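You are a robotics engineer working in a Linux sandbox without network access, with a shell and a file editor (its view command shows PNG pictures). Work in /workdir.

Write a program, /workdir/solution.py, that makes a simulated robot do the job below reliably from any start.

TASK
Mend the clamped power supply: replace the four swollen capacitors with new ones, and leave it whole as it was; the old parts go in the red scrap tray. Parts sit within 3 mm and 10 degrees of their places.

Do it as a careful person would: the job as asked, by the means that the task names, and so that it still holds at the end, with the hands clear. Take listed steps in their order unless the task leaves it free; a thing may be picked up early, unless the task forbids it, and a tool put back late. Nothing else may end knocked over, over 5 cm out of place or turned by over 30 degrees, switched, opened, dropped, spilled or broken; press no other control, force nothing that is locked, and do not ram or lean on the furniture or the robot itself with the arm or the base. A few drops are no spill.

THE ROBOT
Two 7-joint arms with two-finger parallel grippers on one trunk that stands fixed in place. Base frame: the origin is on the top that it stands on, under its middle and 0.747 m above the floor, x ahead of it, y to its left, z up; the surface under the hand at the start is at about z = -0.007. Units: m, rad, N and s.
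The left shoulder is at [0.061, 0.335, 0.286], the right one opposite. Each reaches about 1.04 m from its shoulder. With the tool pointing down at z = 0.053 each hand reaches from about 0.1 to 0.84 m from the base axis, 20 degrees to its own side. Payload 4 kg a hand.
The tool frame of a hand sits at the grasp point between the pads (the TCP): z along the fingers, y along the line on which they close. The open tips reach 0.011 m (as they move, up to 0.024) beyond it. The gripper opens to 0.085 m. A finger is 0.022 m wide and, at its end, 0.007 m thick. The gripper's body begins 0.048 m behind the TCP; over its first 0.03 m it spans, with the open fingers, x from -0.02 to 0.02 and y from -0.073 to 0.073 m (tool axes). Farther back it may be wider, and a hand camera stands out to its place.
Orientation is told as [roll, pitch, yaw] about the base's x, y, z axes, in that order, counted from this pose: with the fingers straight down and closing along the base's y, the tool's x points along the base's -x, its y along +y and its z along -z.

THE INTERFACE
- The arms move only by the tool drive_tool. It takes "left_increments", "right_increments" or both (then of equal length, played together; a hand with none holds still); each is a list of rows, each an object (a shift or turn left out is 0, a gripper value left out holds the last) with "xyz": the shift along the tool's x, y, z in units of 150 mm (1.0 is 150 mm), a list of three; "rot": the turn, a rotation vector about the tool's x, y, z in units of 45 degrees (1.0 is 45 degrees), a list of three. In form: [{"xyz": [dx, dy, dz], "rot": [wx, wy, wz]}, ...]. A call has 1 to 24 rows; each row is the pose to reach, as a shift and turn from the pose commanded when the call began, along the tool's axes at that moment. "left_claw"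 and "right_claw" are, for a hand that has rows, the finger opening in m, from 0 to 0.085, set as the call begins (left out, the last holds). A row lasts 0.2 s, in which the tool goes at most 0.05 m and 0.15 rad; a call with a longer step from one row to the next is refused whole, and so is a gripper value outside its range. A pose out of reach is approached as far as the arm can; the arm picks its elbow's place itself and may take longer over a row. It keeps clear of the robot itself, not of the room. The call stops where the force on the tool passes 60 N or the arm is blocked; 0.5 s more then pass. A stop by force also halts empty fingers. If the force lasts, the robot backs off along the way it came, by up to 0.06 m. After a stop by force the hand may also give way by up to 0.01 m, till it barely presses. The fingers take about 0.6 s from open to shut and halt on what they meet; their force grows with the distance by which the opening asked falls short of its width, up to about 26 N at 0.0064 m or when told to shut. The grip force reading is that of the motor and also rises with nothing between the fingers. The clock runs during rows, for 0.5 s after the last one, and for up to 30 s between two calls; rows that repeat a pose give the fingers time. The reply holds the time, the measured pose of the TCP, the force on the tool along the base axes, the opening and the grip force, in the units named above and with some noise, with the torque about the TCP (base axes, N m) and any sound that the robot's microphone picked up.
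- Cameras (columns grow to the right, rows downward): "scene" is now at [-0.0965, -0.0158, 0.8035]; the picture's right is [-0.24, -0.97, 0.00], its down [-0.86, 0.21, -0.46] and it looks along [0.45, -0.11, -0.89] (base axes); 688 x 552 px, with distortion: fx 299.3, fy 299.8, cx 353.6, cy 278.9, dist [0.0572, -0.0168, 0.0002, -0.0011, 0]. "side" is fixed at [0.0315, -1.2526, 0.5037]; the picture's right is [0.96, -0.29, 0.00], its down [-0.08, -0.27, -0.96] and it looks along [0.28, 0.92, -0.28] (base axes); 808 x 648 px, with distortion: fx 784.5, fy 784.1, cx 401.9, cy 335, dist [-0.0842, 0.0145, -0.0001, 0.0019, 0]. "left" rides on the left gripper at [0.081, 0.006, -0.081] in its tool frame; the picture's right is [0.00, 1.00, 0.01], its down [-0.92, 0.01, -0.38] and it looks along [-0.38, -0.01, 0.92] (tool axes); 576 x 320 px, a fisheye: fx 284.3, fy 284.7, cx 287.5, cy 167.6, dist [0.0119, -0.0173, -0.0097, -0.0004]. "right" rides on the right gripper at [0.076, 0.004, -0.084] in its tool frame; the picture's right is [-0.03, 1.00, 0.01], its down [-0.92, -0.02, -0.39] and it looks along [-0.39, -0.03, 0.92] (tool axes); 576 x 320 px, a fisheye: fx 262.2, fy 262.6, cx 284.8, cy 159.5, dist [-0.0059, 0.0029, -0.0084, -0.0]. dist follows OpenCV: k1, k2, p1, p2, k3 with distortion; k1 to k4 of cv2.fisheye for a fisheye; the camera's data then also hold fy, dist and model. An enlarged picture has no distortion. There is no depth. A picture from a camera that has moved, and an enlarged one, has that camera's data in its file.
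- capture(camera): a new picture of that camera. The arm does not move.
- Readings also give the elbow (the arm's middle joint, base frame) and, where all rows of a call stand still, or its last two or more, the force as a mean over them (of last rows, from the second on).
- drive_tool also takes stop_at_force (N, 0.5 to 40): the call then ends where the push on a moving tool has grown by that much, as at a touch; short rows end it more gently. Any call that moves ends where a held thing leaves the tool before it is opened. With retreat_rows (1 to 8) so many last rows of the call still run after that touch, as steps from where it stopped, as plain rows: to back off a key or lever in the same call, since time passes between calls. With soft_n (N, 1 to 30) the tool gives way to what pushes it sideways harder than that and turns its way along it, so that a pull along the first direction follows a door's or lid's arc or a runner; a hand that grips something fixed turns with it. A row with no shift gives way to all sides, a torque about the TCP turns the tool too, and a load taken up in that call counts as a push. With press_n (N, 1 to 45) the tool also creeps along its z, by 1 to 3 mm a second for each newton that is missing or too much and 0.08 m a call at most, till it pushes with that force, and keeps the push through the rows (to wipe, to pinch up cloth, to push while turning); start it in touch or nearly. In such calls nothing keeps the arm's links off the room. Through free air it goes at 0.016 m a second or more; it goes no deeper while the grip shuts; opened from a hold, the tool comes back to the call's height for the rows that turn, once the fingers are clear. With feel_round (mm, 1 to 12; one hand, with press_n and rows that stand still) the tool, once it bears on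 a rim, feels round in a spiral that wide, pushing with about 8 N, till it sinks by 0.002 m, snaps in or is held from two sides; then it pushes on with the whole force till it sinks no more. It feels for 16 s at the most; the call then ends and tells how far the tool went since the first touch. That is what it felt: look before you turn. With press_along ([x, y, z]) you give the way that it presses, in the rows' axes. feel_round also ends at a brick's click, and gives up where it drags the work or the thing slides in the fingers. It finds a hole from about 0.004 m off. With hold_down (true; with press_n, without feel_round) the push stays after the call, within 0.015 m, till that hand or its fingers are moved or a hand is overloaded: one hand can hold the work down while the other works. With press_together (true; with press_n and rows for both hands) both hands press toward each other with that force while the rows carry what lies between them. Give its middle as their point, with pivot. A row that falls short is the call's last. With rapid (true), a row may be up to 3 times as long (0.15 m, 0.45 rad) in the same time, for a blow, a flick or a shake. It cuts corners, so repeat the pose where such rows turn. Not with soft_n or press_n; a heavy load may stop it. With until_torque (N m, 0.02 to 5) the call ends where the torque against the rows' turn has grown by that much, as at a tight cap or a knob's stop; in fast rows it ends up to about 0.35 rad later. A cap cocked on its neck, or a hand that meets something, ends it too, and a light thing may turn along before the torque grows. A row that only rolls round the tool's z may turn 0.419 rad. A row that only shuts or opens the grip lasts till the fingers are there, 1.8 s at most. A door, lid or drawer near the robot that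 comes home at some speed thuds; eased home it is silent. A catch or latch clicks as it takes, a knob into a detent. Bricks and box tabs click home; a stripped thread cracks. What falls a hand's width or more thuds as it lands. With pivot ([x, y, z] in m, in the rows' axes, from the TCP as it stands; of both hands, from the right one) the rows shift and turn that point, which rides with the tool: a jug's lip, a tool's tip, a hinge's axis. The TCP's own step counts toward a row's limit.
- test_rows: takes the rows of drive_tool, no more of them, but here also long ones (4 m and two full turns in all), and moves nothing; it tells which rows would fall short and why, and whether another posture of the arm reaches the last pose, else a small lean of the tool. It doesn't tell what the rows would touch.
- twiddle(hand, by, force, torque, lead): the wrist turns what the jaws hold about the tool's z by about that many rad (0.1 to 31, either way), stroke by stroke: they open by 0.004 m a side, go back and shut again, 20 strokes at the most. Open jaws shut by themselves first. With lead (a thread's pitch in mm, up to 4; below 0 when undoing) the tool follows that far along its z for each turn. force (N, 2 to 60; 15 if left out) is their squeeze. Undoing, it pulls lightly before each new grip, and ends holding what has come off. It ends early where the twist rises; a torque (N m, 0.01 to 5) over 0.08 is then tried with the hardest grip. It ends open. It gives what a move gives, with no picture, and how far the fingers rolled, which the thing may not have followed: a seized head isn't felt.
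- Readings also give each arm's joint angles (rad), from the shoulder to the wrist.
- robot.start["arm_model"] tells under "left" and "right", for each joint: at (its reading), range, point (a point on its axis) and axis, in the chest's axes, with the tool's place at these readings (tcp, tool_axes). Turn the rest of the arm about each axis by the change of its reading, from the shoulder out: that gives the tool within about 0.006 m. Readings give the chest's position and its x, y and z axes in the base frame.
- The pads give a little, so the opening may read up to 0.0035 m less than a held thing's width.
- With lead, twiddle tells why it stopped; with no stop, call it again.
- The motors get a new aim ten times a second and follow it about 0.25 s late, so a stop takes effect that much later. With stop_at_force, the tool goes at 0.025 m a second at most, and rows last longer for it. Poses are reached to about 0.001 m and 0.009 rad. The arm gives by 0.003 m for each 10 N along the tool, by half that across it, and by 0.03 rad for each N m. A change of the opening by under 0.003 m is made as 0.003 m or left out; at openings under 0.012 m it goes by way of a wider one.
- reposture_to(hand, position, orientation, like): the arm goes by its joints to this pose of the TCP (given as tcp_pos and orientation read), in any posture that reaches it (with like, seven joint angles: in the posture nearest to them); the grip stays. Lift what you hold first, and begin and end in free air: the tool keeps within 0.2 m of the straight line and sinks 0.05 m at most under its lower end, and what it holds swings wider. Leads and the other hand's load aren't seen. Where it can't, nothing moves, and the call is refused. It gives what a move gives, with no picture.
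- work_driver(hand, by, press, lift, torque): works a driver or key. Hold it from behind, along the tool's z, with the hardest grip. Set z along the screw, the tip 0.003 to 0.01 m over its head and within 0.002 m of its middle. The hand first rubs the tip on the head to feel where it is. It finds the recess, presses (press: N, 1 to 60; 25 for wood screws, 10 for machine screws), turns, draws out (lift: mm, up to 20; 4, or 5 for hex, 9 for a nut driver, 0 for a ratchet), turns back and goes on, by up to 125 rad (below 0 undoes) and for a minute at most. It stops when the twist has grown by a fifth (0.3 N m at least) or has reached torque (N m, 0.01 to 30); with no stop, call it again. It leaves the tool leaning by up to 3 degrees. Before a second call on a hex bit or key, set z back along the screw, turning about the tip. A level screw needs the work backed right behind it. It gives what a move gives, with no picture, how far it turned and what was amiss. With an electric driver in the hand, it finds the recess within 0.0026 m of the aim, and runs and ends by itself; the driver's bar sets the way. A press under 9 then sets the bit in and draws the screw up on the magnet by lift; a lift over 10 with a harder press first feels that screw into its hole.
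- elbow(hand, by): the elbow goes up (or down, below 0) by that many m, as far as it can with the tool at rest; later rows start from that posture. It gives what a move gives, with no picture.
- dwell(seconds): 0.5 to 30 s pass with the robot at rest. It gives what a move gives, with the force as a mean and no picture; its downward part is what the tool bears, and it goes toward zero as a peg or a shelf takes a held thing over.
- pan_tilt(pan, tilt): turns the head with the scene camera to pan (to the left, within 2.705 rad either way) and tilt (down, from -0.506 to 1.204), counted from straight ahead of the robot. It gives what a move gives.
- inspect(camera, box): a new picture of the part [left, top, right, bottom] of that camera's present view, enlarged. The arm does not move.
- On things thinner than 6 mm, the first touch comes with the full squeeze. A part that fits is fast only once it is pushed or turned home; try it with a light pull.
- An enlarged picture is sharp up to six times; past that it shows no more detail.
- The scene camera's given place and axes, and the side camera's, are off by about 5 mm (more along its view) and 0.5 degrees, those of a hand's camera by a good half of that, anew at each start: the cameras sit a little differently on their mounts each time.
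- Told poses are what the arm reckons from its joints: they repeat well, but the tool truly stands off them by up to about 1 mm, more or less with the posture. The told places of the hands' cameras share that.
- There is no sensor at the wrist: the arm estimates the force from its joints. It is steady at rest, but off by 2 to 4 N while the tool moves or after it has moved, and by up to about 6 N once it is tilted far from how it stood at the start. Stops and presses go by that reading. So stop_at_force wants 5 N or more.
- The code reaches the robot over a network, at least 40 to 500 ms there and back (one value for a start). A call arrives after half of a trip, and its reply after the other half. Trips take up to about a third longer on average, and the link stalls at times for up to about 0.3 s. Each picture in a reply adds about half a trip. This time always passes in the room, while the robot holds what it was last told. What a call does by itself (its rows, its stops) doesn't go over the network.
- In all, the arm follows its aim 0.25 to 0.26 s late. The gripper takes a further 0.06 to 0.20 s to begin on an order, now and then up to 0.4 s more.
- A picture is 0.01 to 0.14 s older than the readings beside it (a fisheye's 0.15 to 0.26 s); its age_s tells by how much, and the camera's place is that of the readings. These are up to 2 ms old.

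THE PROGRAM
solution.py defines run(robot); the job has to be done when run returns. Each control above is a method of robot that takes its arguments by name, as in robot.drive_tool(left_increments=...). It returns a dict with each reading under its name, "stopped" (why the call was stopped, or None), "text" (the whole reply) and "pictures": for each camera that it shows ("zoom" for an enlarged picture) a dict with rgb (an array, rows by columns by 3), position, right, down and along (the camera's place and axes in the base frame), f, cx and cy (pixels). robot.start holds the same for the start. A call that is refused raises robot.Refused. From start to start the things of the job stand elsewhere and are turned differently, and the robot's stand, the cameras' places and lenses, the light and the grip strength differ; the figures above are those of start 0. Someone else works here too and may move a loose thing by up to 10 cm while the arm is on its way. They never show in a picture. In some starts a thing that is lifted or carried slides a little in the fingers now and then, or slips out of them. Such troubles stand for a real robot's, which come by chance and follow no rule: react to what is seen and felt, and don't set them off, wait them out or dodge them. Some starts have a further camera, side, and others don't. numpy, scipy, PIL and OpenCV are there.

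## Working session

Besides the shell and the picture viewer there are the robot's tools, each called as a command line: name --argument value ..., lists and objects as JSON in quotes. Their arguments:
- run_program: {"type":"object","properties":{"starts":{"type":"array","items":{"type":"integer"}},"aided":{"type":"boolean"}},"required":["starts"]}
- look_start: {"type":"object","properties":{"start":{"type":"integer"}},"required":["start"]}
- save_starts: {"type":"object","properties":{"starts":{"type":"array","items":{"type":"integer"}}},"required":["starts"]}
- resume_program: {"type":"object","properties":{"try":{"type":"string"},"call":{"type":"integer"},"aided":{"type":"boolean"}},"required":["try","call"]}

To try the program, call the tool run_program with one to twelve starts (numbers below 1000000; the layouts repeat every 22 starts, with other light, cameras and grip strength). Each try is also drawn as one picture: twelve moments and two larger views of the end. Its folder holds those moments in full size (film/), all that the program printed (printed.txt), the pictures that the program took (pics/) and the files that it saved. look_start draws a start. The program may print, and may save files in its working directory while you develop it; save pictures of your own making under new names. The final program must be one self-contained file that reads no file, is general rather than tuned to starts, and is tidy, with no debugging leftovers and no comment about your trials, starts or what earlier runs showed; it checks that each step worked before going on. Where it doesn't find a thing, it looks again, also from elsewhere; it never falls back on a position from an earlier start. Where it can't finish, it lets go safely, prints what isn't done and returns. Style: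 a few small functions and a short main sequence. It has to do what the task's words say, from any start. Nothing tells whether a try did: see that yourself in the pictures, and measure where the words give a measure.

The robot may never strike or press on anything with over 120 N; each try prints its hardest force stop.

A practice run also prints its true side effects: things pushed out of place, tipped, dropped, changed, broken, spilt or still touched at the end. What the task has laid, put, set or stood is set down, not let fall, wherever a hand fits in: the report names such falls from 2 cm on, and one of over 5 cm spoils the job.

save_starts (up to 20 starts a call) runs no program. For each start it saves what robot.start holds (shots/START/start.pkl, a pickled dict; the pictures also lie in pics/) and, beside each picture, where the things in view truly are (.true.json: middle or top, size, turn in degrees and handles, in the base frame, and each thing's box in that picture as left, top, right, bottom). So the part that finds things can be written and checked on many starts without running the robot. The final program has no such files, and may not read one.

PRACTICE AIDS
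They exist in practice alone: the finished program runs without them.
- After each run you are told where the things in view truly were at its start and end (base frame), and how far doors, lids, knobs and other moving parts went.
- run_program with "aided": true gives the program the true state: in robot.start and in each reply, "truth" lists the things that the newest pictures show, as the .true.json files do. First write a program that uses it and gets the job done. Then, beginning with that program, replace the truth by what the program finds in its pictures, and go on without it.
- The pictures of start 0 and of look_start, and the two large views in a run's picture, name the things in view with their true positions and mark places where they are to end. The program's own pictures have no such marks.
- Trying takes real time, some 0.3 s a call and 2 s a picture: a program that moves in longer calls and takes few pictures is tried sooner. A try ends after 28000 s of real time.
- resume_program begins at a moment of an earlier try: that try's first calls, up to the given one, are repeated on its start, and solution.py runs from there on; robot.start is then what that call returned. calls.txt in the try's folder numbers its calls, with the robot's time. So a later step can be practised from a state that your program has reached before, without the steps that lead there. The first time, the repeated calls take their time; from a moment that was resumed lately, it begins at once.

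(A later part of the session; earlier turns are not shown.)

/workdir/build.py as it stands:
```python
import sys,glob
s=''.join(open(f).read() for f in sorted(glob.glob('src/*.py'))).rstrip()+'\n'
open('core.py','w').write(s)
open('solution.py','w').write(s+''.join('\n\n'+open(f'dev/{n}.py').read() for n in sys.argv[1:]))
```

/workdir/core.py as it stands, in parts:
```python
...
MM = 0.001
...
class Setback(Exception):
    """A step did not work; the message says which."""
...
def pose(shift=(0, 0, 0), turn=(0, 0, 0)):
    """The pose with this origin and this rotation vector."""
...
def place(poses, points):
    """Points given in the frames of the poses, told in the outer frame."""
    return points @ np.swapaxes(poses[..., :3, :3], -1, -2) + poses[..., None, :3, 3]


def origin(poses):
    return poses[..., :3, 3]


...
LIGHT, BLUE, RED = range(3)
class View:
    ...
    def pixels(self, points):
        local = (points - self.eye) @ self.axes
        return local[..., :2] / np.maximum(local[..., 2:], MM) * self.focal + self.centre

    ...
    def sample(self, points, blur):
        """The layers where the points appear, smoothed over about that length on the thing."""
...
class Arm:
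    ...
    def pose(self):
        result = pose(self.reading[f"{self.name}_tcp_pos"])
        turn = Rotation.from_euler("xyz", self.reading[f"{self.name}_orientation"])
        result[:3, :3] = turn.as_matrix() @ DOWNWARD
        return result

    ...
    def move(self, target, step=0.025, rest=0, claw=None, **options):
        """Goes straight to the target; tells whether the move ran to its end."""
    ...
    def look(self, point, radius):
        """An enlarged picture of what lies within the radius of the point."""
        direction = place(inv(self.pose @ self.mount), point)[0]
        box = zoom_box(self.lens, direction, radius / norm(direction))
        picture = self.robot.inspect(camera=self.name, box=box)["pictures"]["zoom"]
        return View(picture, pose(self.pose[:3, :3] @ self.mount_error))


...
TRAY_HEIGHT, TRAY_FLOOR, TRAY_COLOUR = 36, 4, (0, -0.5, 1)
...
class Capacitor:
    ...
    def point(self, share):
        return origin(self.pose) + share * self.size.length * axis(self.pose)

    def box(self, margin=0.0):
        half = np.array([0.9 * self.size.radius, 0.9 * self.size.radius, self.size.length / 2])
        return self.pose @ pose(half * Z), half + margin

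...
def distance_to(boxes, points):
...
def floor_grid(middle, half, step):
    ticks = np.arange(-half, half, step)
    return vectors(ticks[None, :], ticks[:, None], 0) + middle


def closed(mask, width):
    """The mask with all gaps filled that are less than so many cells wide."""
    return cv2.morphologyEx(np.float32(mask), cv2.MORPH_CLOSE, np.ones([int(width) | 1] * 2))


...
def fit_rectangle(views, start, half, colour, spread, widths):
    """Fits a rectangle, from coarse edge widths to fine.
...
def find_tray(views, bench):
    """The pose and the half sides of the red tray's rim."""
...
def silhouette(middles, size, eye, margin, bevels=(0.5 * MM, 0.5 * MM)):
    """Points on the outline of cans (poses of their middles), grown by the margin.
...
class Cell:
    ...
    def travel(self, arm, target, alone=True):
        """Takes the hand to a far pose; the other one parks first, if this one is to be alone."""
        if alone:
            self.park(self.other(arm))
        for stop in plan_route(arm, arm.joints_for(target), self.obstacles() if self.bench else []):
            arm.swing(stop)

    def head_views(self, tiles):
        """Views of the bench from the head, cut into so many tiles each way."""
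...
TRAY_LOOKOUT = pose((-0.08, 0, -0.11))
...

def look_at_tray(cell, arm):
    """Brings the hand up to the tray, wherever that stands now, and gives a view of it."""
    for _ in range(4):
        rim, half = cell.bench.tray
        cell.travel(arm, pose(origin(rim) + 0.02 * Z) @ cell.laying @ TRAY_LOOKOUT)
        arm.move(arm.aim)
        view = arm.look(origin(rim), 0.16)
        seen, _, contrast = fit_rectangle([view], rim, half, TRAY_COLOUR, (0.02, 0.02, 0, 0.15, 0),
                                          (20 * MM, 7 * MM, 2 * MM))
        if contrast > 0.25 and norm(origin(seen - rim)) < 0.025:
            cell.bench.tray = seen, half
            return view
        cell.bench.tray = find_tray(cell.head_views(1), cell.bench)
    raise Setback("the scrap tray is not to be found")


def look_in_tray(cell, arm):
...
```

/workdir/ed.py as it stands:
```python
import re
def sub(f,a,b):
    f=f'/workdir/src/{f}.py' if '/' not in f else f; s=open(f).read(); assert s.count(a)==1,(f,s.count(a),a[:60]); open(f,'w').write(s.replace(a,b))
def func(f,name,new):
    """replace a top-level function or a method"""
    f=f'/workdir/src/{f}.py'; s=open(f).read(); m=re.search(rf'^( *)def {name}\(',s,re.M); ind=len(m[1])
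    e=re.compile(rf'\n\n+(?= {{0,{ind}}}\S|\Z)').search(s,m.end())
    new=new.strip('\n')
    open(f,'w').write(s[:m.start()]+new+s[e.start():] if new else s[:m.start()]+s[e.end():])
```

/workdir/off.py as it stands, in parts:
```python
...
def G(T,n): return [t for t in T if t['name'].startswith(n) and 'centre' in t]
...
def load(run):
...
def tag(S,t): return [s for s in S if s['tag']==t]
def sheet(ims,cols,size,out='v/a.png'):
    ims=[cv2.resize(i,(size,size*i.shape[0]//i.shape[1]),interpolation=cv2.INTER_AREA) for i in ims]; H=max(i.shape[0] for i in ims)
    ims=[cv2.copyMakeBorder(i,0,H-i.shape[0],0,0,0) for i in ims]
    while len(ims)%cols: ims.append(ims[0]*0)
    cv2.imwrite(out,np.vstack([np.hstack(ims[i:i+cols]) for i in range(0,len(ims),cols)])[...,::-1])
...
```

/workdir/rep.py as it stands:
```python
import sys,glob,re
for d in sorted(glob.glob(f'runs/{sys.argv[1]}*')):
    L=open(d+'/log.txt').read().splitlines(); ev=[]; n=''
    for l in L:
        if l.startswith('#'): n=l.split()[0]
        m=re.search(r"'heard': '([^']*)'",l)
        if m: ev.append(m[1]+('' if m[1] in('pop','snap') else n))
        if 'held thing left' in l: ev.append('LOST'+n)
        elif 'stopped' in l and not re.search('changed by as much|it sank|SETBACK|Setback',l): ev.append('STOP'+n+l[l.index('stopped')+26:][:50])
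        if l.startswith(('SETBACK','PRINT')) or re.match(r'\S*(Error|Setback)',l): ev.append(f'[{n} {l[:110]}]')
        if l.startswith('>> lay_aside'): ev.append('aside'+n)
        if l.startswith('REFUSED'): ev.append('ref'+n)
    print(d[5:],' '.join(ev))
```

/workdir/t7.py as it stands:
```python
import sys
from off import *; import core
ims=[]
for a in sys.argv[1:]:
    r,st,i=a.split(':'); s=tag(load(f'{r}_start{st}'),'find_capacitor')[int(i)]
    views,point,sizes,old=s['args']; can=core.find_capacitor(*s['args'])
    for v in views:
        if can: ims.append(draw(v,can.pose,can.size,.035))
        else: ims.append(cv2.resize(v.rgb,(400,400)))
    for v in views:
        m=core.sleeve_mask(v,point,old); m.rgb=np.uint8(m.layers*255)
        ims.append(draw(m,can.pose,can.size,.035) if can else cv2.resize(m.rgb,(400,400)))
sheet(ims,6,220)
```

run_program --starts '[44,47,48,51,54,55,58,61]' --aided true

```text
start 44: the program ran to its end; ended at 335 s after 148 calls; force stops 0; side effects: none; picture: runs/024_start44/film.png
truly, at the start (base frame, m): new capacitor middle [0.476, 0.014, 0.015], turned 108.0 degrees; new capacitor middle [0.264, -0.302, 0.015], turned 77.0 degrees; new capacitor middle [0.47, -0.31, 0.001], turned -63.0 degrees; new capacitor middle [0.558, -0.245, 0.012], turned 155.0 degrees; swollen capacitor middle [0.347, -0.043, 0.041], turned -84.0 degrees; swollen capacitor middle [0.4, -0.037, 0.041], turned -84.0 degrees; swollen capacitor middle [0.32, -0.145, 0.039], turned -84.0 degrees; swollen capacitor middle [0.368, -0.14, 0.039], turned -84.0 degrees; red scrap tray top [0.34, 0.264, 0.008], turned 99.0 degrees; capacitor leaflet middle [0.62, 0.027, 0.127], turned -84.0 degrees; blue job board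 middle [0.464, 0.058, 0.004], turned -84.0 degrees; clamped power supply middle [0.362, -0.083, 0.026], turned -84.0 degrees; red scrap tray middle [0.34, 0.264, 0.022], turned 99.0 degrees
truly, at the end (base frame, m): new capacitor middle [0.476, 0.015, 0.015], turned 97.0 degrees; new capacitor middle [0.264, -0.301, 0.015], turned 73.0 degrees; new capacitor middle [0.47, -0.31, 0.001], turned -63.0 degrees; new capacitor middle [0.557, -0.244, 0.012], turned 129.0 degrees; swollen capacitor middle [0.336, 0.236, 0.02], turned -132.0 degrees; swollen capacitor middle [0.36, 0.266, 0.019], turned 50.0 degrees; swollen capacitor middle [0.32, -0.145, 0.039], turned -84.0 degrees; swollen capacitor middle [0.46, 0.048, 0.012], turned 34.0 degrees; red scrap tray top [0.34, 0.264, 0.008], turned 99.0 degrees
Not done: scrapping a swollen small capacitor (the old capacitor that got away is not to be found), and all that comes after it.

start 47: the program ran to its end; ended at 162 s after 89 calls; force stops 0; side effects: none; picture: runs/024_start47/film.png
truly, at the start (base frame, m): new capacitor middle [0.327, -0.177, 0.021], turned 101.0 degrees; new capacitor middle [0.158, -0.099, 0.009], turned -169.0 degrees; new capacitor middle [0.389, -0.153, 0.017], turned 129.0 degrees; new capacitor middle [0.178, -0.033, 0.017], turned 93.0 degrees; swollen capacitor middle [0.443, 0.035, 0.047], turned -163.0 degrees; swollen capacitor middle [0.459, -0.018, 0.047], turned -163.0 degrees; swollen capacitor middle [0.334, 0.042, 0.045], turned -163.0 degrees; swollen capacitor middle [0.348, -0.006, 0.045], turned -163.0 degrees; red scrap tray top [0.736, 0.007, 0.012], turned 151.0 degrees; capacitor leaflet middle [0.506, -0.268, 0.134], turned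 -176.0 degrees; blue job board middle [0.542, -0.109, 0.009], turned -176.0 degrees; clamped power supply middle [0.405, 0.012, 0.031], turned -163.0 degrees
truly, at the end (base frame, m): new capacitor middle [0.327, -0.177, 0.021], turned 101.0 degrees; new capacitor middle [0.158, -0.099, 0.009], turned -169.0 degrees; new capacitor middle [0.389, -0.153, 0.017], turned 129.0 degrees; new capacitor middle [0.178, -0.033, 0.017], turned 93.0 degrees; swollen capacitor middle [0.443, 0.035, 0.047], turned -163.0 degrees; swollen capacitor middle [0.732, 0.041, 0.024], turned -175.0 degrees; swollen capacitor middle [0.334, 0.042, 0.045], turned -163.0 degrees; swollen capacitor middle [0.348, -0.006, 0.045], turned -163.0 degrees; red scrap tray top [0.736, 0.007, 0.012], turned 151.0 degrees
Not done: scrapping a swollen large capacitor (the old capacitor that got away is not to be found), and all that comes after it.

start 48: the program ran to its end; ended at 1211 s after 485 calls; force stops 0; side effects: none; picture: runs/024_start48/film.png
truly, at the start (base frame, m): new capacitor middle [0.431, -0.14, 0.018], turned -22.0 degrees; new capacitor middle [0.152, -0.184, 0.018], turned 175.0 degrees; new capacitor middle [0.353, -0.418, 0.002], turned -104.0 degrees; new capacitor middle [0.253, -0.027, 0.015], turned 43.0 degrees; swollen capacitor middle [0.28, -0.118, 0.046], turned -94.0 degrees; swollen capacitor middle [0.337, -0.122, 0.046], turned -94.0 degrees; swollen capacitor middle [0.232, -0.221, 0.043], turned -94.0 degrees; swollen capacitor middle [0.284, -0.224, 0.043], turned -94.0 degrees; red scrap tray top [0.341, 0.174, 0.01], turned 95.0 degrees; capacitor leaflet middle [0.58, -0.096, 0.133], turned -94.0 degrees; blue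 job board middle [0.422, -0.034, 0.006], turned -94.0 degrees; red scrap tray middle [0.341, 0.174, 0.024], turned 95.0 degrees; clamped power supply middle [0.288, -0.163, 0.029], turned -94.0 degrees
truly, at the end (base frame, m): new capacitor middle [0.28, -0.118, 0.044], turned -94.0 degrees; new capacitor middle [0.337, -0.122, 0.044], turned -94.0 degrees; new capacitor middle [0.233, -0.221, 0.042], turned -94.0 degrees; new capacitor middle [0.283, -0.225, 0.042], turned -94.0 degrees; swollen capacitor middle [0.324, 0.153, 0.022], turned -48.0 degrees; swollen capacitor middle [0.365, 0.19, 0.022], turned -37.0 degrees; swollen capacitor middle [0.318, 0.191, 0.019], turned 128.0 degrees; swollen capacitor middle [0.306, 0.213, 0.018], turned 138.0 degrees; red scrap tray top [0.34, 0.174, 0.01], turned 95.0 degrees

start 51: the program ran to its end; ended at 871 s after 431 calls; force stops 0; side effects: none; picture: runs/024_start51/film.png
truly, at the start (base frame, m): new capacitor middle [0.405, -0.155, 0.015], turned 10.0 degrees; new capacitor middle [0.364, 0.144, 0.015], turned -86.0 degrees; new capacitor middle [0.365, -0.154, 0.011], turned -62.0 degrees; new capacitor middle [0.289, 0.209, -0.001], turned 94.0 degrees; swollen capacitor middle [0.432, 0.014, 0.042], turned -169.0 degrees; swollen capacitor middle [0.443, -0.042, 0.042], turned -169.0 degrees; swollen capacitor middle [0.321, 0.032, 0.04], turned -169.0 degrees; swollen capacitor middle [0.331, -0.018, 0.04], turned -169.0 degrees; red scrap tray top [0.75, 0.017, 0.006], turned -5.0 degrees; capacitor leaflet middle [0.521, -0.274, 0.133], turned -175.0 degrees; clamped power supply middle [0.391, -0.006, 0.026], turned -169.0 degrees; blue job board middle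 [0.556, -0.109, 0.002], turned -175.0 degrees
truly, at the end (base frame, m): new capacitor middle [0.432, 0.014, 0.04], turned -169.0 degrees; new capacitor middle [0.443, -0.042, 0.04], turned -169.0 degrees; new capacitor middle [0.321, 0.032, 0.039], turned -169.0 degrees; new capacitor middle [0.331, -0.018, 0.039], turned -169.0 degrees; swollen capacitor middle [0.718, -0.002, 0.018], turned -177.0 degrees; swollen capacitor middle [0.771, 0.044, 0.018], turned 175.0 degrees; swollen capacitor middle [0.807, -0.002, 0.015], turned -5.0 degrees; swollen capacitor middle [0.734, 0.065, 0.015], turned 1.0 degrees; red scrap tray top [0.751, 0.017, 0.006], turned -5.0 degrees

start 54: the program ran to its end; ended at 359 s after 151 calls; force stops 0; side effects: none; picture: runs/024_start54/film.png
truly, at the start (base frame, m): new capacitor middle [0.237, -0.313, 0.022], turned 167.0 degrees; new capacitor middle [0.511, -0.158, 0.022], turned 109.0 degrees; new capacitor middle [0.222, -0.205, 0.019], turned 171.0 degrees; new capacitor middle [0.256, -0.271, 0.019], turned -17.0 degrees; swollen capacitor middle [0.343, -0.063, 0.049], turned -86.0 degrees; swollen capacitor middle [0.399, -0.06, 0.049], turned -86.0 degrees; swollen capacitor middle [0.312, -0.169, 0.047], turned -86.0 degrees; swollen capacitor middle [0.361, -0.165, 0.047], turned -86.0 degrees; red scrap tray top [0.334, 0.237, 0.014], turned -84.0 degrees; capacitor leaflet middle [0.628, -0.001, 0.136], turned -86.0 degrees; blue job board middle [0.468, 0.037, 0.01], turned -86.0 degrees; clamped power supply middle [0.357, -0.106, 0.033], turned -86.0 degrees; red scrap tray middle [0.334, 0.237, 0.028], turned -84.0 degrees
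truly, at the end (base frame, m): new capacitor middle [0.237, -0.313, 0.022], turned 167.0 degrees; new capacitor middle [0.511, -0.158, 0.022], turned 109.0 degrees; new capacitor middle [0.222, -0.205, 0.019], turned 171.0 degrees; new capacitor middle [0.256, -0.271, 0.019], turned -17.0 degrees; swollen capacitor middle [0.325, 0.206, 0.026], turned -12.0 degrees; swollen capacitor middle [0.371, 0.213, 0.026], turned -14.0 degrees; swollen capacitor middle [0.312, -0.169, 0.047], turned -86.0 degrees; swollen capacitor middle [0.33, -0.17, 0.044], turned -2.0 degrees; red scrap tray top [0.334, 0.237, 0.014], turned -84.0 degrees
Not done: scrapping a swollen small capacitor (the old capacitor that got away is not to be found), and all that comes after it.

start 55: the program ran to its end; ended at 848 s after 447 calls; force stops 0; side effects: none; picture: runs/024_start55/film.png
truly, at the start (base frame, m): new capacitor middle [0.502, -0.068, 0.019], turned -149.0 degrees; new capacitor middle [0.505, -0.153, 0.019], turned 83.0 degrees; new capacitor middle [0.478, -0.011, 0.016], turned 81.0 degrees; new capacitor middle [0.544, -0.321, 0.004], turned -168.0 degrees; swollen capacitor middle [0.341, -0.043, 0.045], turned -86.0 degrees; swollen capacitor middle [0.395, -0.038, 0.045], turned -86.0 degrees; swollen capacitor middle [0.312, -0.144, 0.042], turned -86.0 degrees; swollen capacitor middle [0.36, -0.14, 0.042], turned -86.0 degrees; red scrap tray top [0.332, 0.248, 0.011], turned 95.0 degrees; capacitor leaflet middle [0.615, 0.021, 0.133], turned -86.0 degrees; blue job board middle [0.461, 0.055, 0.007], turned -86.0 degrees; clamped power supply middle [0.356, -0.083, 0.029], turned -86.0 degrees; red scrap tray middle [0.332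, 0.248, 0.025], turned 95.0 degrees
truly, at the end (base frame, m): new capacitor middle [0.341, -0.043, 0.043], turned -86.0 degrees; new capacitor middle [0.395, -0.038, 0.043], turned -86.0 degrees; new capacitor middle [0.313, -0.144, 0.041], turned -86.0 degrees; new capacitor middle [0.36, -0.14, 0.041], turned -86.0 degrees; swollen capacitor middle [0.327, 0.292, 0.023], turned -72.0 degrees; swollen capacitor middle [0.299, 0.242, 0.023], turned -71.0 degrees; swollen capacitor middle [0.368, 0.269, 0.02], turned -68.0 degrees; swollen capacitor middle [0.387, 0.216, 0.02], turned -63.0 degrees; red scrap tray top [0.332, 0.248, 0.011], turned 95.0 degrees

start 58: the program ran to its end; ended at 798 s after 423 calls; force stops 0; side effects: none; picture: runs/024_start58/film.png
truly, at the start (base frame, m): new capacitor middle [0.477, -0.286, 0.015], turned 96.0 degrees; new capacitor middle [0.501, -0.16, 0.015], turned 136.0 degrees; new capacitor middle [0.518, -0.107, 0.011], turned 38.0 degrees; new capacitor middle [0.56, -0.261, 0.011], turned 51.0 degrees; swollen capacitor middle [0.334, -0.038, 0.043], turned -85.0 degrees; swollen capacitor middle [0.391, -0.033, 0.043], turned -85.0 degrees; swollen capacitor middle [0.304, -0.148, 0.04], turned -85.0 degrees; swollen capacitor middle [0.356, -0.143, 0.04], turned -85.0 degrees; red scrap tray top [0.34, 0.292, 0.006], turned 110.0 degrees; capacitor leaflet middle [0.631, 0.046, 0.134], turned -85.0 degrees; blue job board middle [0.464, 0.08, 0.002], turned -85.0 degrees; clamped power supply middle [0.35, -0.082, 0.026], turned -85.0 degrees; red scrap tray middle [0.34, 0.292, 0.019], turned 110.0 degrees
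truly, at the end (base frame, m): new capacitor middle [0.334, -0.038, 0.041], turned -85.0 degrees; new capacitor middle [0.392, -0.033, 0.041], turned -85.0 degrees; new capacitor middle [0.304, -0.148, 0.039], turned -85.0 degrees; new capacitor middle [0.356, -0.143, 0.039], turned -85.0 degrees; swollen capacitor middle [0.336, 0.245, 0.019], turned -140.0 degrees; swollen capacitor middle [0.309, 0.319, 0.018], turned -97.0 degrees; swollen capacitor middle [0.344, 0.318, 0.015], turned 41.0 degrees; swollen capacitor middle [0.37, 0.279, 0.015], turned -133.0 degrees; red scrap tray top [0.34, 0.292, 0.006], turned 110.0 degrees

start 61: the program ran to its end; ended at 952 s after 507 calls; force stops 0; side effects: pb new3 was dropped, not set down; picture: runs/024_start61/film.png
truly, at the start (base frame, m): new capacitor middle [0.464, -0.211, 0.014], turned 151.0 degrees; new capacitor middle [0.432, -0.395, 0.002], turned -93.0 degrees; new capacitor middle [0.509, -0.411, -0.001], turned -146.0 degrees; new capacitor middle [0.34, -0.396, -0.001], turned 179.0 degrees; swollen capacitor middle [0.32, -0.105, 0.041], turned -93.0 degrees; swollen capacitor middle [0.376, -0.108, 0.041], turned -93.0 degrees; swollen capacitor middle [0.276, -0.207, 0.039], turned -93.0 degrees; swollen capacitor middle [0.326, -0.209, 0.039], turned -93.0 degrees; red scrap tray top [0.368, 0.184, 0.005], turned 80.0 degrees; clamped power supply middle [0.329, -0.149, 0.025], turned -93.0 degrees; blue job board middle [0.457, -0.02, 0.002], turned -93.0 degrees; capacitor leaflet middle [0.613, -0.076, 0.127], turned -93.0 degrees; red scrap tray middle [0.368, 0.184, 0.018], turned 80.0 degrees
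truly, at the end (base frame, m): new capacitor middle [0.376, -0.108, 0.04], turned -93.0 degrees; new capacitor middle [0.32, -0.105, 0.039], turned -93.0 degrees; new capacitor middle [0.343, -0.138, 0.035], turned -131.0 degrees; new capacitor middle [0.327, -0.209, 0.037], turned -93.0 degrees; swollen capacitor middle [0.35, 0.148, 0.018], turned -31.0 degrees; swollen capacitor middle [0.414, 0.159, 0.017], turned -29.0 degrees; swollen capacitor middle [0.383, 0.175, 0.014], turned -28.0 degrees; swollen capacitor middle [0.319, 0.226, 0.014], turned -29.0 degrees; red scrap tray top [0.368, 0.184, 0.005], turned 80.0 degrees
Not done: fitting a new small capacitor (something is in the fingers' way), and all that comes after it.
```

```bash
cd /workdir && python rep.py 024 | sed 's/SETBACK//g; s/the old capacitor that got away is not to be found/OLD?/g' | cut -c1-700; for s in 44 47 54; do grep -h "<< spot_old\|<< find_cap\|<< tray_has" runs/024_start$s/log.txt | cut -c1-160 | tail -4; done; cat > tt.py <<'E'
from off import *
a=[]
for d in sorted(glob.glob('runs/024_*')):
    S=load(d[5:]); 
    for i,s in enumerate(tag(S,'find_capacitor')):
        if s['args'][3] and min(np.linalg.norm(t['centre']-s['args'][1]) for t in G(s['now'],'swollen'))<.025: a.append(f'024:{d[-2:]}:{i}'); break
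print(*a)
E
python t7.py $(python tt.py | tee /dev/stderr)
```

```text
024_start44 pop pop pop [#83 PRINT DROP [429.7  96.4 113. ]] [#85  test drop] [#103  OLD?] [#121  OLD?] [#146  OLD?]
024_start47 pop [#60  the old capacitor is not in the tray] [#71  OLD?] [#80  OLD?] [#89  OLD?]
024_start48 pop pop pop pop [#99 PRINT DROP [365.7 -72.2 106.4]] [#101  test drop] [#124  something is in the fingers' way] [#216 PRINT DROP [ 450.8 -122.7  142.1]] [#218  test drop] snap snap aside#348 snap aside#421 snap
024_start51 pop pop pop pop [#99 PRINT DROP [520.   15.5 114. ]] [#101  test drop] [#124  something is in the fingers' way] ref#208 snap [#261 PRINT DROP [436.9  -5.  121.3]] [#263  test drop] snap snap snap
024_start54 pop pop pop [#85 PRINT DROP [ 352.6 -137.   120.9]] [#87  test drop] LOST#113 [#113  the left hand doesn't hold the capacitor] [#131  OLD?] [#149  OLD?]
024_start55 pop pop pop pop [#107 PRINT DROP [319.7 -62.  114.5]] [#109  test drop] snap ref#241 [#251 PRINT DROP [454.9  74.7 116.1]] [#253  test drop] ref#294 snap snap aside#383 ref#404 snap
024_start58 pop pop pop pop [#101 PRINT DROP [357.3 -54.3 118.6]] [#103  test drop] [#206 PRINT DROP [499.3  14.6 106.9]] [#208  test drop] snap snap snap snap
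024_start61 pop [#51 PRINT DROP [ 360.2 -100.3  126.1]] [#53  test drop] pop pop pop snap aside#246 snap [#335 PRINT DROP [ 368.2 -141.4  151.7]] [#337  test drop] aside#360 ref#400 ref#400 snap [#434  something is in the fingers' way] [#456  something is in the fingers' way] [#477  something is in the fingers' way] ref#494 [#500  something is in the fingers' way]
<< tray_has_more False
<< spot_old_parts ([450.4  42.8  14.4], [465.4  49.4  14.4])
<< find_capacitor None
<< find_capacitor None
<< tray_has_more False
<< spot_old_parts ()
<< tray_has_more False
<< spot_old_parts ()
<< find_capacitor <large [ 308.1 -170.2   43.3] z[100  -1   2] x[ -2  -7 100]>
<< tray_has_more False
<< spot_old_parts ([ 329.5 -170.3   46.4])
<< find_capacitor <large [ 327.1 -160.7   48.3] z[ -3 -76 -65] x[ 82 -39  42]>024:44:0 024:48:0 024:51:0 024:54:0 024:55:0 024:58:0 024:61:0
```

View /workdir/v/a.png

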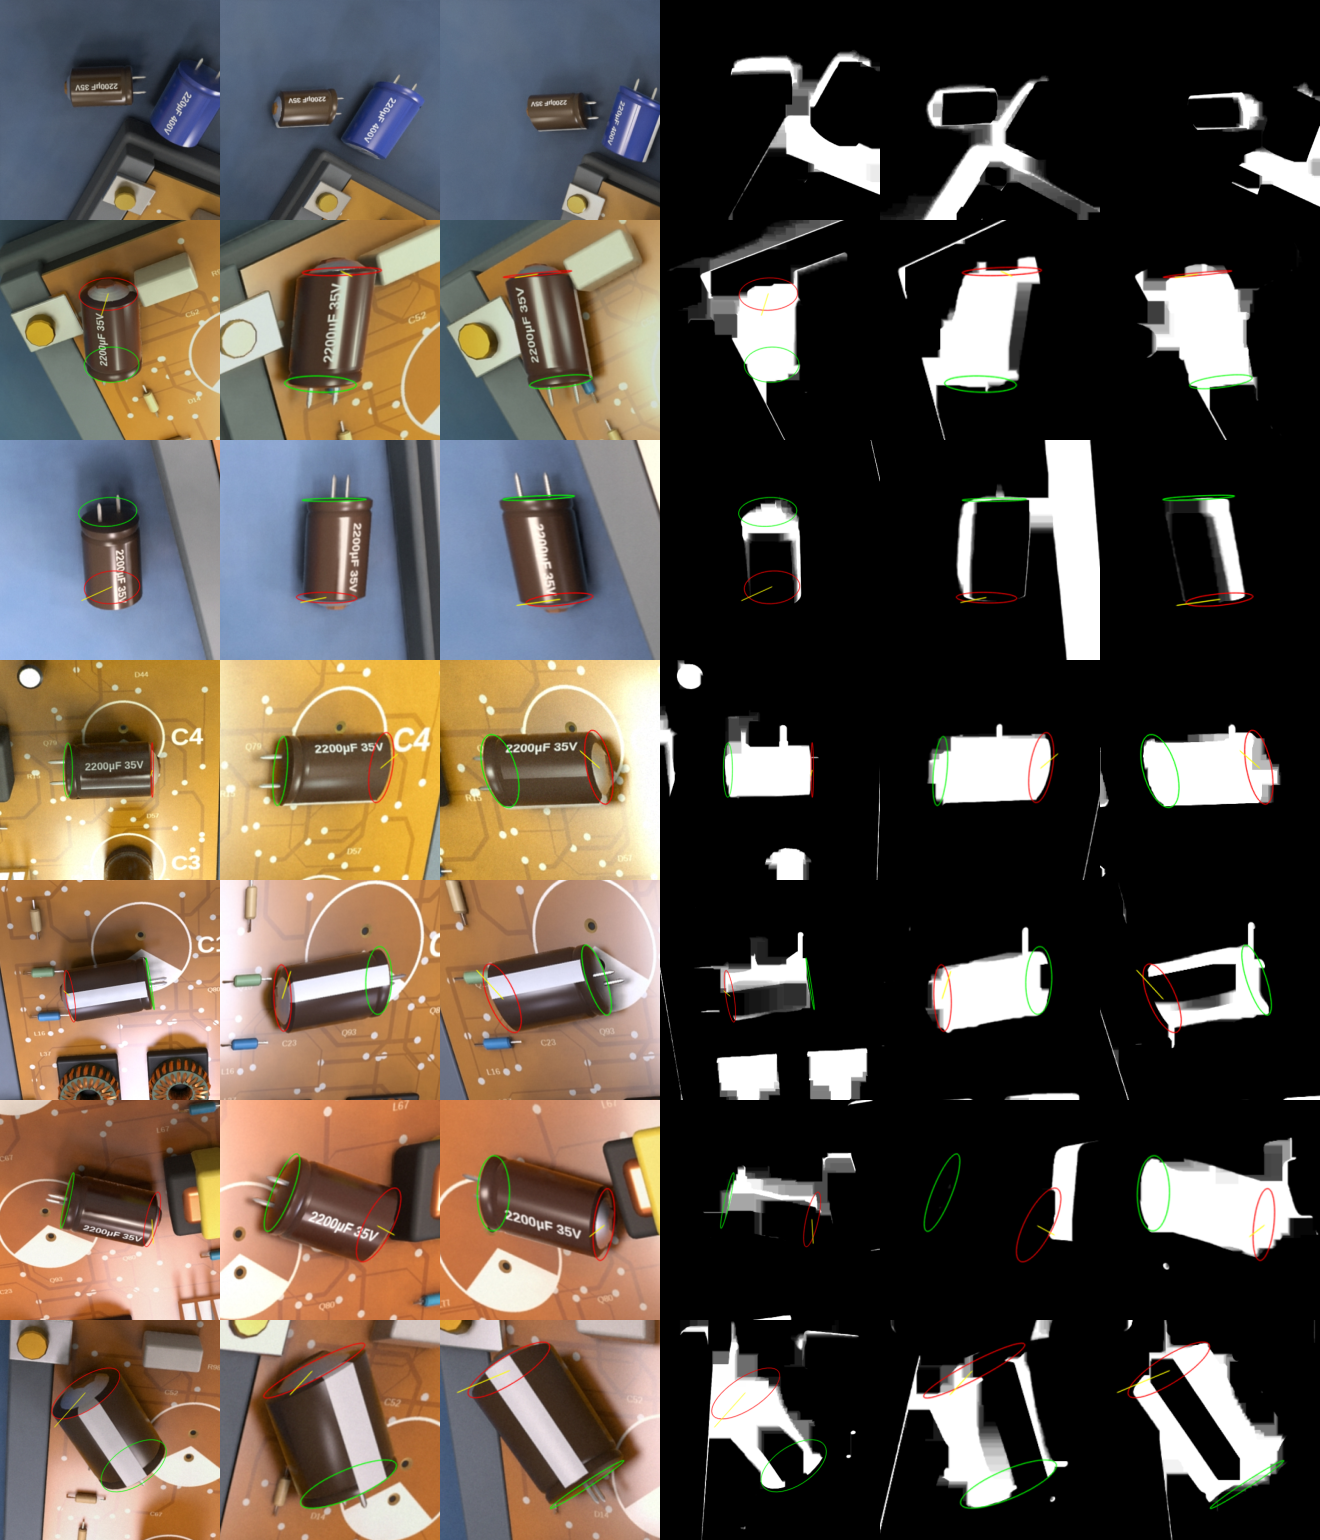

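```bash
cd /workdir && cat > t13.py <<'E'
import sys
from off import *; import core
from core import *
ims=[]
for d in sorted(sum((glob.glob(f'runs/{a}*') for a in sys.argv[1:]),[])):
    S=load(d[5:]); r=[]
    for s in tag(S,'fit_rectangle'):
        if s['args'][3] is None or list(s['args'][3])!=[0,-.5,1]: continue
        view=s['args'][0][0]; rim=s['out'][0]; half=s['args'][2]
        floor = place(rim, floor_grid((TRAY_FLOOR + 10 - TRAY_HEIGHT) * MM * Z, half[0], MM))
        inside = distance_to([(rim, np.append(half, 1))], floor) < -7 * MM
        redness = view.sample(floor, MM)[..., RED]
        free = inside & (redness > 0.65 * np.percentile(redness[inside], 60))
        r.append(int(np.sum(inside & ~free)))
        if len(sys.argv)==2 and 'start' in sys.argv[1]: ims+=[view.rgb,np.uint8(np.dstack([np.clip(redness*200,0,255)]*3)*(1-.5*np.dstack([inside&~free,0*free,0*free])))]
    print(d[5:],r,round(float(np.percentile(redness[inside], 60)),2))
if ims: sheet(ims[:4],4,380)
E
python t13.py 022 024; python t13.py 024_start47
```

```text
022_start23 [0, 621, 620, 1382, 1381, 1786, 1803, 2300] 0.66
022_start24 [52, 708, 706, 1342, 1351, 1873, 1905, 2399] 0.63
022_start27 [2, 860, 871, 1698, 1683, 2335, 2337, 2915] 0.64
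022_start28 [196, 763, 739, 1301, 1302, 1683, 1695, 2229] 0.75
022_start34 [0, 519, 514, 1194, 1175, 1520, 1512, 1872] 0.68
022_start35 [0, 591, 556, 1253, 1242, 1594, 1613, 2027] 0.77
022_start37 [0, 490, 494, 1062, 1054, 1383, 1373, 1741] 0.58
022_start38 [0, 493, 497, 1033, 1035, 1463, 1455, 1938] 0.66
022_start40 [0, 648, 662, 1455, 1427, 1865, 1819, 2145] 0.95
022_start41 [0, 592, 587, 1194, 1152, 1562, 1519, 1962] 0.82
022_start42 [5, 367, 383, 920, 908, 1331, 1340, 1768] 0.55
022_start43 [0, 532, 525, 1225, 1231, 1508, 1518, 1968] 0.76
024_start44 [0, 562, 584, 1329, 1327, 1330, 1318] 0.63
024_start47 [0, 177, 168, 171, 159] 0.44
024_start48 [0, 642, 642, 1281, 1280, 1689, 1683, 1705, 1703, 2084] 0.71
024_start51 [0, 728, 732, 1664, 1670, 2128, 2068, 2140, 2137, 2289] 0.81
024_start54 [0, 524, 519, 1106, 1110, 1096, 1130] 0.6
024_start55 [41, 617, 609, 1201, 1208, 1634, 1639, 1639, 1938] 0.82
024_start58 [0, 586, 558, 1401, 1406, 1706, 1723, 1699, 2136] 0.88
024_start61 [5, 288, 765, 767, 1453, 1443, 1887, 1900, 2263] 0.96
024_start47 [0, 177, 168, 171, 159] 0.44
```

View /workdir/v/a.png

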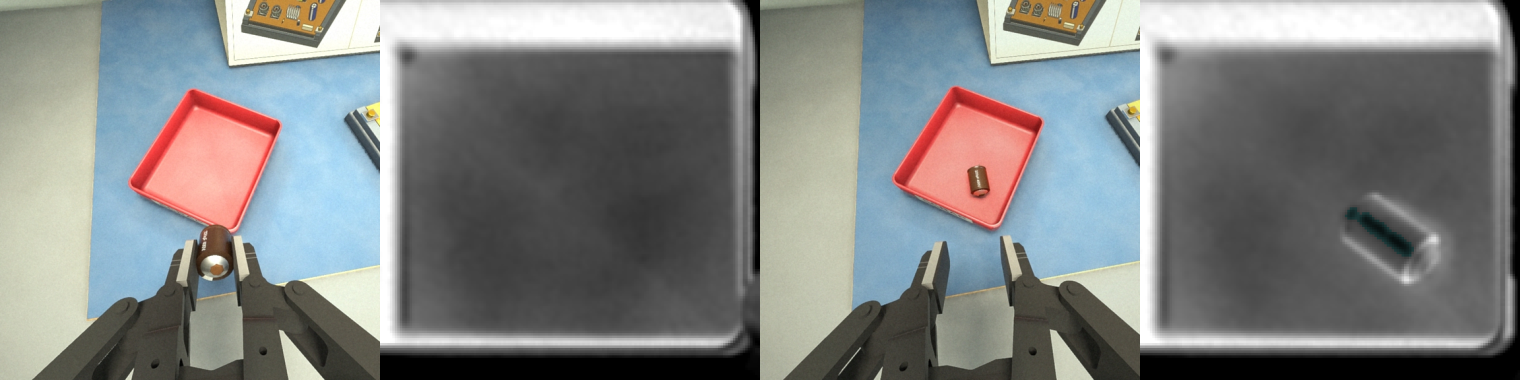

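```bash
cd /workdir && cat > t13.py <<'E'
import sys
from off import *; import core
from core import *
ims=[]
for d in sorted(sum((glob.glob(f'runs/{a}*') for a in sys.argv[1:]),[])):
    S=load(d[5:]); r=[]
    for s in tag(S,'fit_rectangle'):
        if s['args'][3] is None or list(s['args'][3])!=[0,-.5,1]: continue
        view=s['args'][0][0]; rim=s['out'][0]; half=s['args'][2]
        floor = place(rim, floor_grid((TRAY_FLOOR + 10 - TRAY_HEIGHT) * MM * Z, half[0], MM))
        inside = distance_to([(rim, np.append(half, 1))], floor) < -7 * MM
        L = view.sample(floor, MM); u=np.percentile(L[inside],60,axis=0)
        free = inside & (L[...,RED] > 0.65 * u[RED]) & ((L-u)@[1,0,1.5] > -0.45)
        r.append(int(np.sum(inside & ~free)))
    px=view.pixels(floor).astype(np.float32); im=cv2.remap(view.rgb,px,None,1); m=np.uint8(inside&~free); im[cv2.dilate(m,np.ones((3,3)))>m]=(0,255,0); ims.append(im)
    print(d[5:],r[0],np.diff(r))
sheet(ims,8,170)
E
python t13.py 021 022 024
```

```text
021_start22 2 [898  10 965  15 492   5 498]
021_start25 41 [994  34 928 -19 474 -35 460]
021_start27 54 [3963   76   15  -58   12   48 -109   67  -78   12   64   50  -46  107 -102   82  -17  -81  113  -97  -32   14  -38]
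021_start28 298 [875   6 799 -12 486 -13 737]
021_start29 63 [ 977   -2 1129    8  543  -30  731]
021_start30 0 [814 -23 873   8 475  25 455]
021_start32 0 [924   9 965   0 486   5 478]
021_start33 57 [930  23 889  12 585  13 500]
021_start36 0 [ 999    3 1146  -18  561   14  438]
021_start37 0 [848  -6 859  28 424  17 458]
021_start38 3 [954  -9 888   5 704 -13 544]
021_start39 0 [1055    3 1079  -30  612   -1  554]
022_start23 0 [1049  -18 1050    6  487   27  590]
022_start24 113 [932   4 892  23 561  30 596]
022_start27 52 [1194    3 1141  -24  720   14  690]
022_start28 306 [868  -3 775  19 482  16 612]
022_start34 0 [810  12 994 -36 456   0 492]
022_start35 0 [894 -47 947 -10 474  24 567]
022_start37 0 [852   3 877 -12 475   2 509]
022_start38 8 [948   2 997   4 563 -10 590]
022_start40 22 [1051   53  968  -57  691 -137  500]
022_start41 0 [ 942   14  901 -115  619  -87  613]
022_start42 61 [823  29 886 -15 609 -19 682]
022_start43 0 [914   8 966   6 481  -7 523]
024_start44 215 [728   3 878 -22  10 -17]
024_start47 12 [694  -4   8 -32]
024_start48 0 [ 979   25 1003  -26  622   -9   12    4  576]
024_start51 0 [1026   34 1118   46  589 -181  188  -63  327]
024_start54 0 [820  -9 865  -4  -3  26]
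024_start55 41 [880  -8 872 -10 543  11 -14 585]
024_start58 0 [ 946  -14 1195   -7  400  109 -107  677]
024_start61 94 [349 752 -12 996  10 587 -13 826]
```

View /workdir/v/a.png

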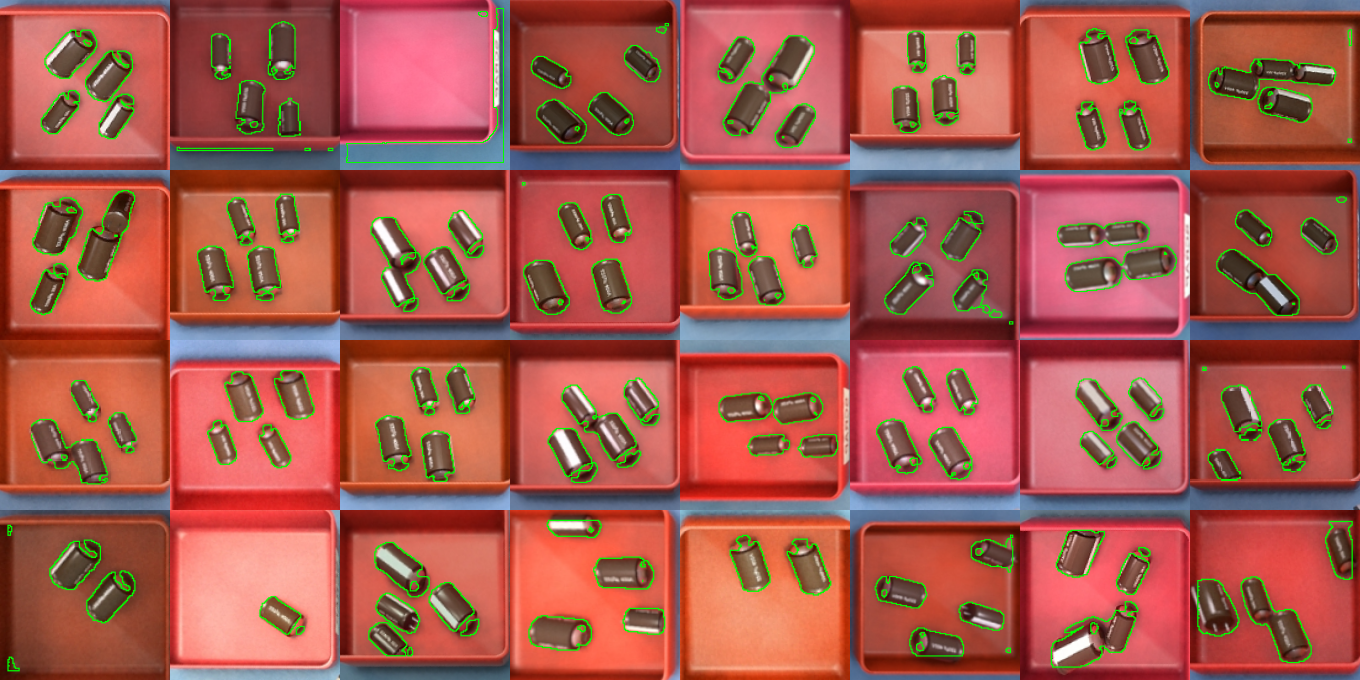

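```bash
cd /workdir && python - <<'E'
from ed import *
func('f_work','look_at_tray','''
def look_at_tray(cell, arm):
    """Brings the hand up to the tray, wherever that stands now, and gives a view of it."""
    for _ in range(4):
        rim, half = cell.bench.tray
        cell.travel(arm, pose(origin(rim) + 0.02 * Z) @ cell.laying @ TRAY_LOOKOUT)
        arm.move(arm.aim)
        view = arm.look(origin(rim), 0.16)
        seen, _, contrast = fit_rectangle([view], rim, half, TRAY_COLOUR, (0.02, 0.02, 0, 0.15, 0),
                                          (20 * MM, 7 * MM, 2 * MM))
        found = contrast > 0.25
        cell.bench.tray = seen if found else find_tray(cell.head_views(1), cell.bench)[0], half
        if found and norm(origin(seen - rim)) < 0.025:
            return view
    raise Setback("the scrap tray is not to be found")
''')
sub('f_work','''    redness = view.sample(floor, MM)[..., RED]
    free = inside & (redness > 0.65 * np.percentile(redness[inside], 60))
''','''    layers = view.sample(floor, MM)
    usual = np.percentile(layers[inside], 60, axis=0)
    bare = (layers[..., RED] > 0.65 * usual[RED]) & ((layers - usual) @ (1, 0, 1.5) > -0.45)
    free = inside & (closed(bare | ~inside, 7) > 0)
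''')
E
cat > tt.py <<'E'
import sys
from off import *; import core
from core import *
np.set_printoptions(precision=2)
A=[];B=[];C=[]
for d in sorted(glob.glob('runs/02[124]_*')):
    S=load(d[5:]); b=tag(S,'bench')[0]['bench']
    views=[s for s in tag(S,'fit_rectangle') if len(s['args'][0])==3][0]['args'][0]
    v=views[0]; med=np.median(v.layers[...,0])
    B.append(np.median(v.sample(place(b.board,floor_grid((0,0,0),.08,.004)),MM).reshape(-1,3),axis=0)-[med,0,0])
    for s in tag(S,'find_capacitor'):
        c=s['out']
        if c and c.old and min(norm(t['centre']-c.point(.5)) for t in G(s['now'],'swollen'))<.005:
            for v in s['args'][0]:
                L=v.sample(silhouette(c.box()[0][None],c.size,v.eye,-3*MM),.3*MM).reshape(-1,3); L=L[L[:,0]<np.percentile(L[:,0],70)]; A.append([*np.median(L,axis=0),np.median(v.layers[...,0])])
    s=[s for s in tag(S,'fit_rectangle') if s['args'][3] is not None and list(s['args'][3])==[0,-.5,1]][-1]; v=s['args'][0][0]
    P=[t['centre'] for t in G(s['now'],'swollen') if norm(t['centre']-origin(s['out'][0]))<.08]
    if P:
        L=np.vstack([v.sample(floor_grid(p,.006,.001),.3*MM).reshape(-1,3) for p in P]); L=L[L[:,0]<np.percentile(L[:,0],60)]; C.append([*np.median(L,axis=0),np.median(v.layers[...,0])])
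for n,a in (('stray',A),('tray',C),('pcb',B)): print(n); print(np.percentile(a,(0,10,50,90,100),axis=0).T)
E
python build.py log mech; python tt.py
```

```text
stray
[[ 3.78  3.83  4.08  4.3   4.37]
 [-0.51 -0.47 -0.31 -0.19 -0.15]
 [ 0.15  0.21  0.25  0.34  0.46]
 [ 4.63  4.66  4.86  5.12  5.15]]
tray
[[ 4.05  4.25  4.49  4.66  4.7 ]
 [-0.55 -0.45 -0.34 -0.25 -0.24]
 [ 0.18  0.22  0.32  0.36  0.43]
 [ 4.66  4.74  4.94  5.19  5.24]]
pcb
[[-0.15 -0.11 -0.02  0.03  0.09]
 [-0.75 -0.66 -0.54 -0.44 -0.4 ]
 [ 0.13  0.21  0.29  0.38  0.41]]
```

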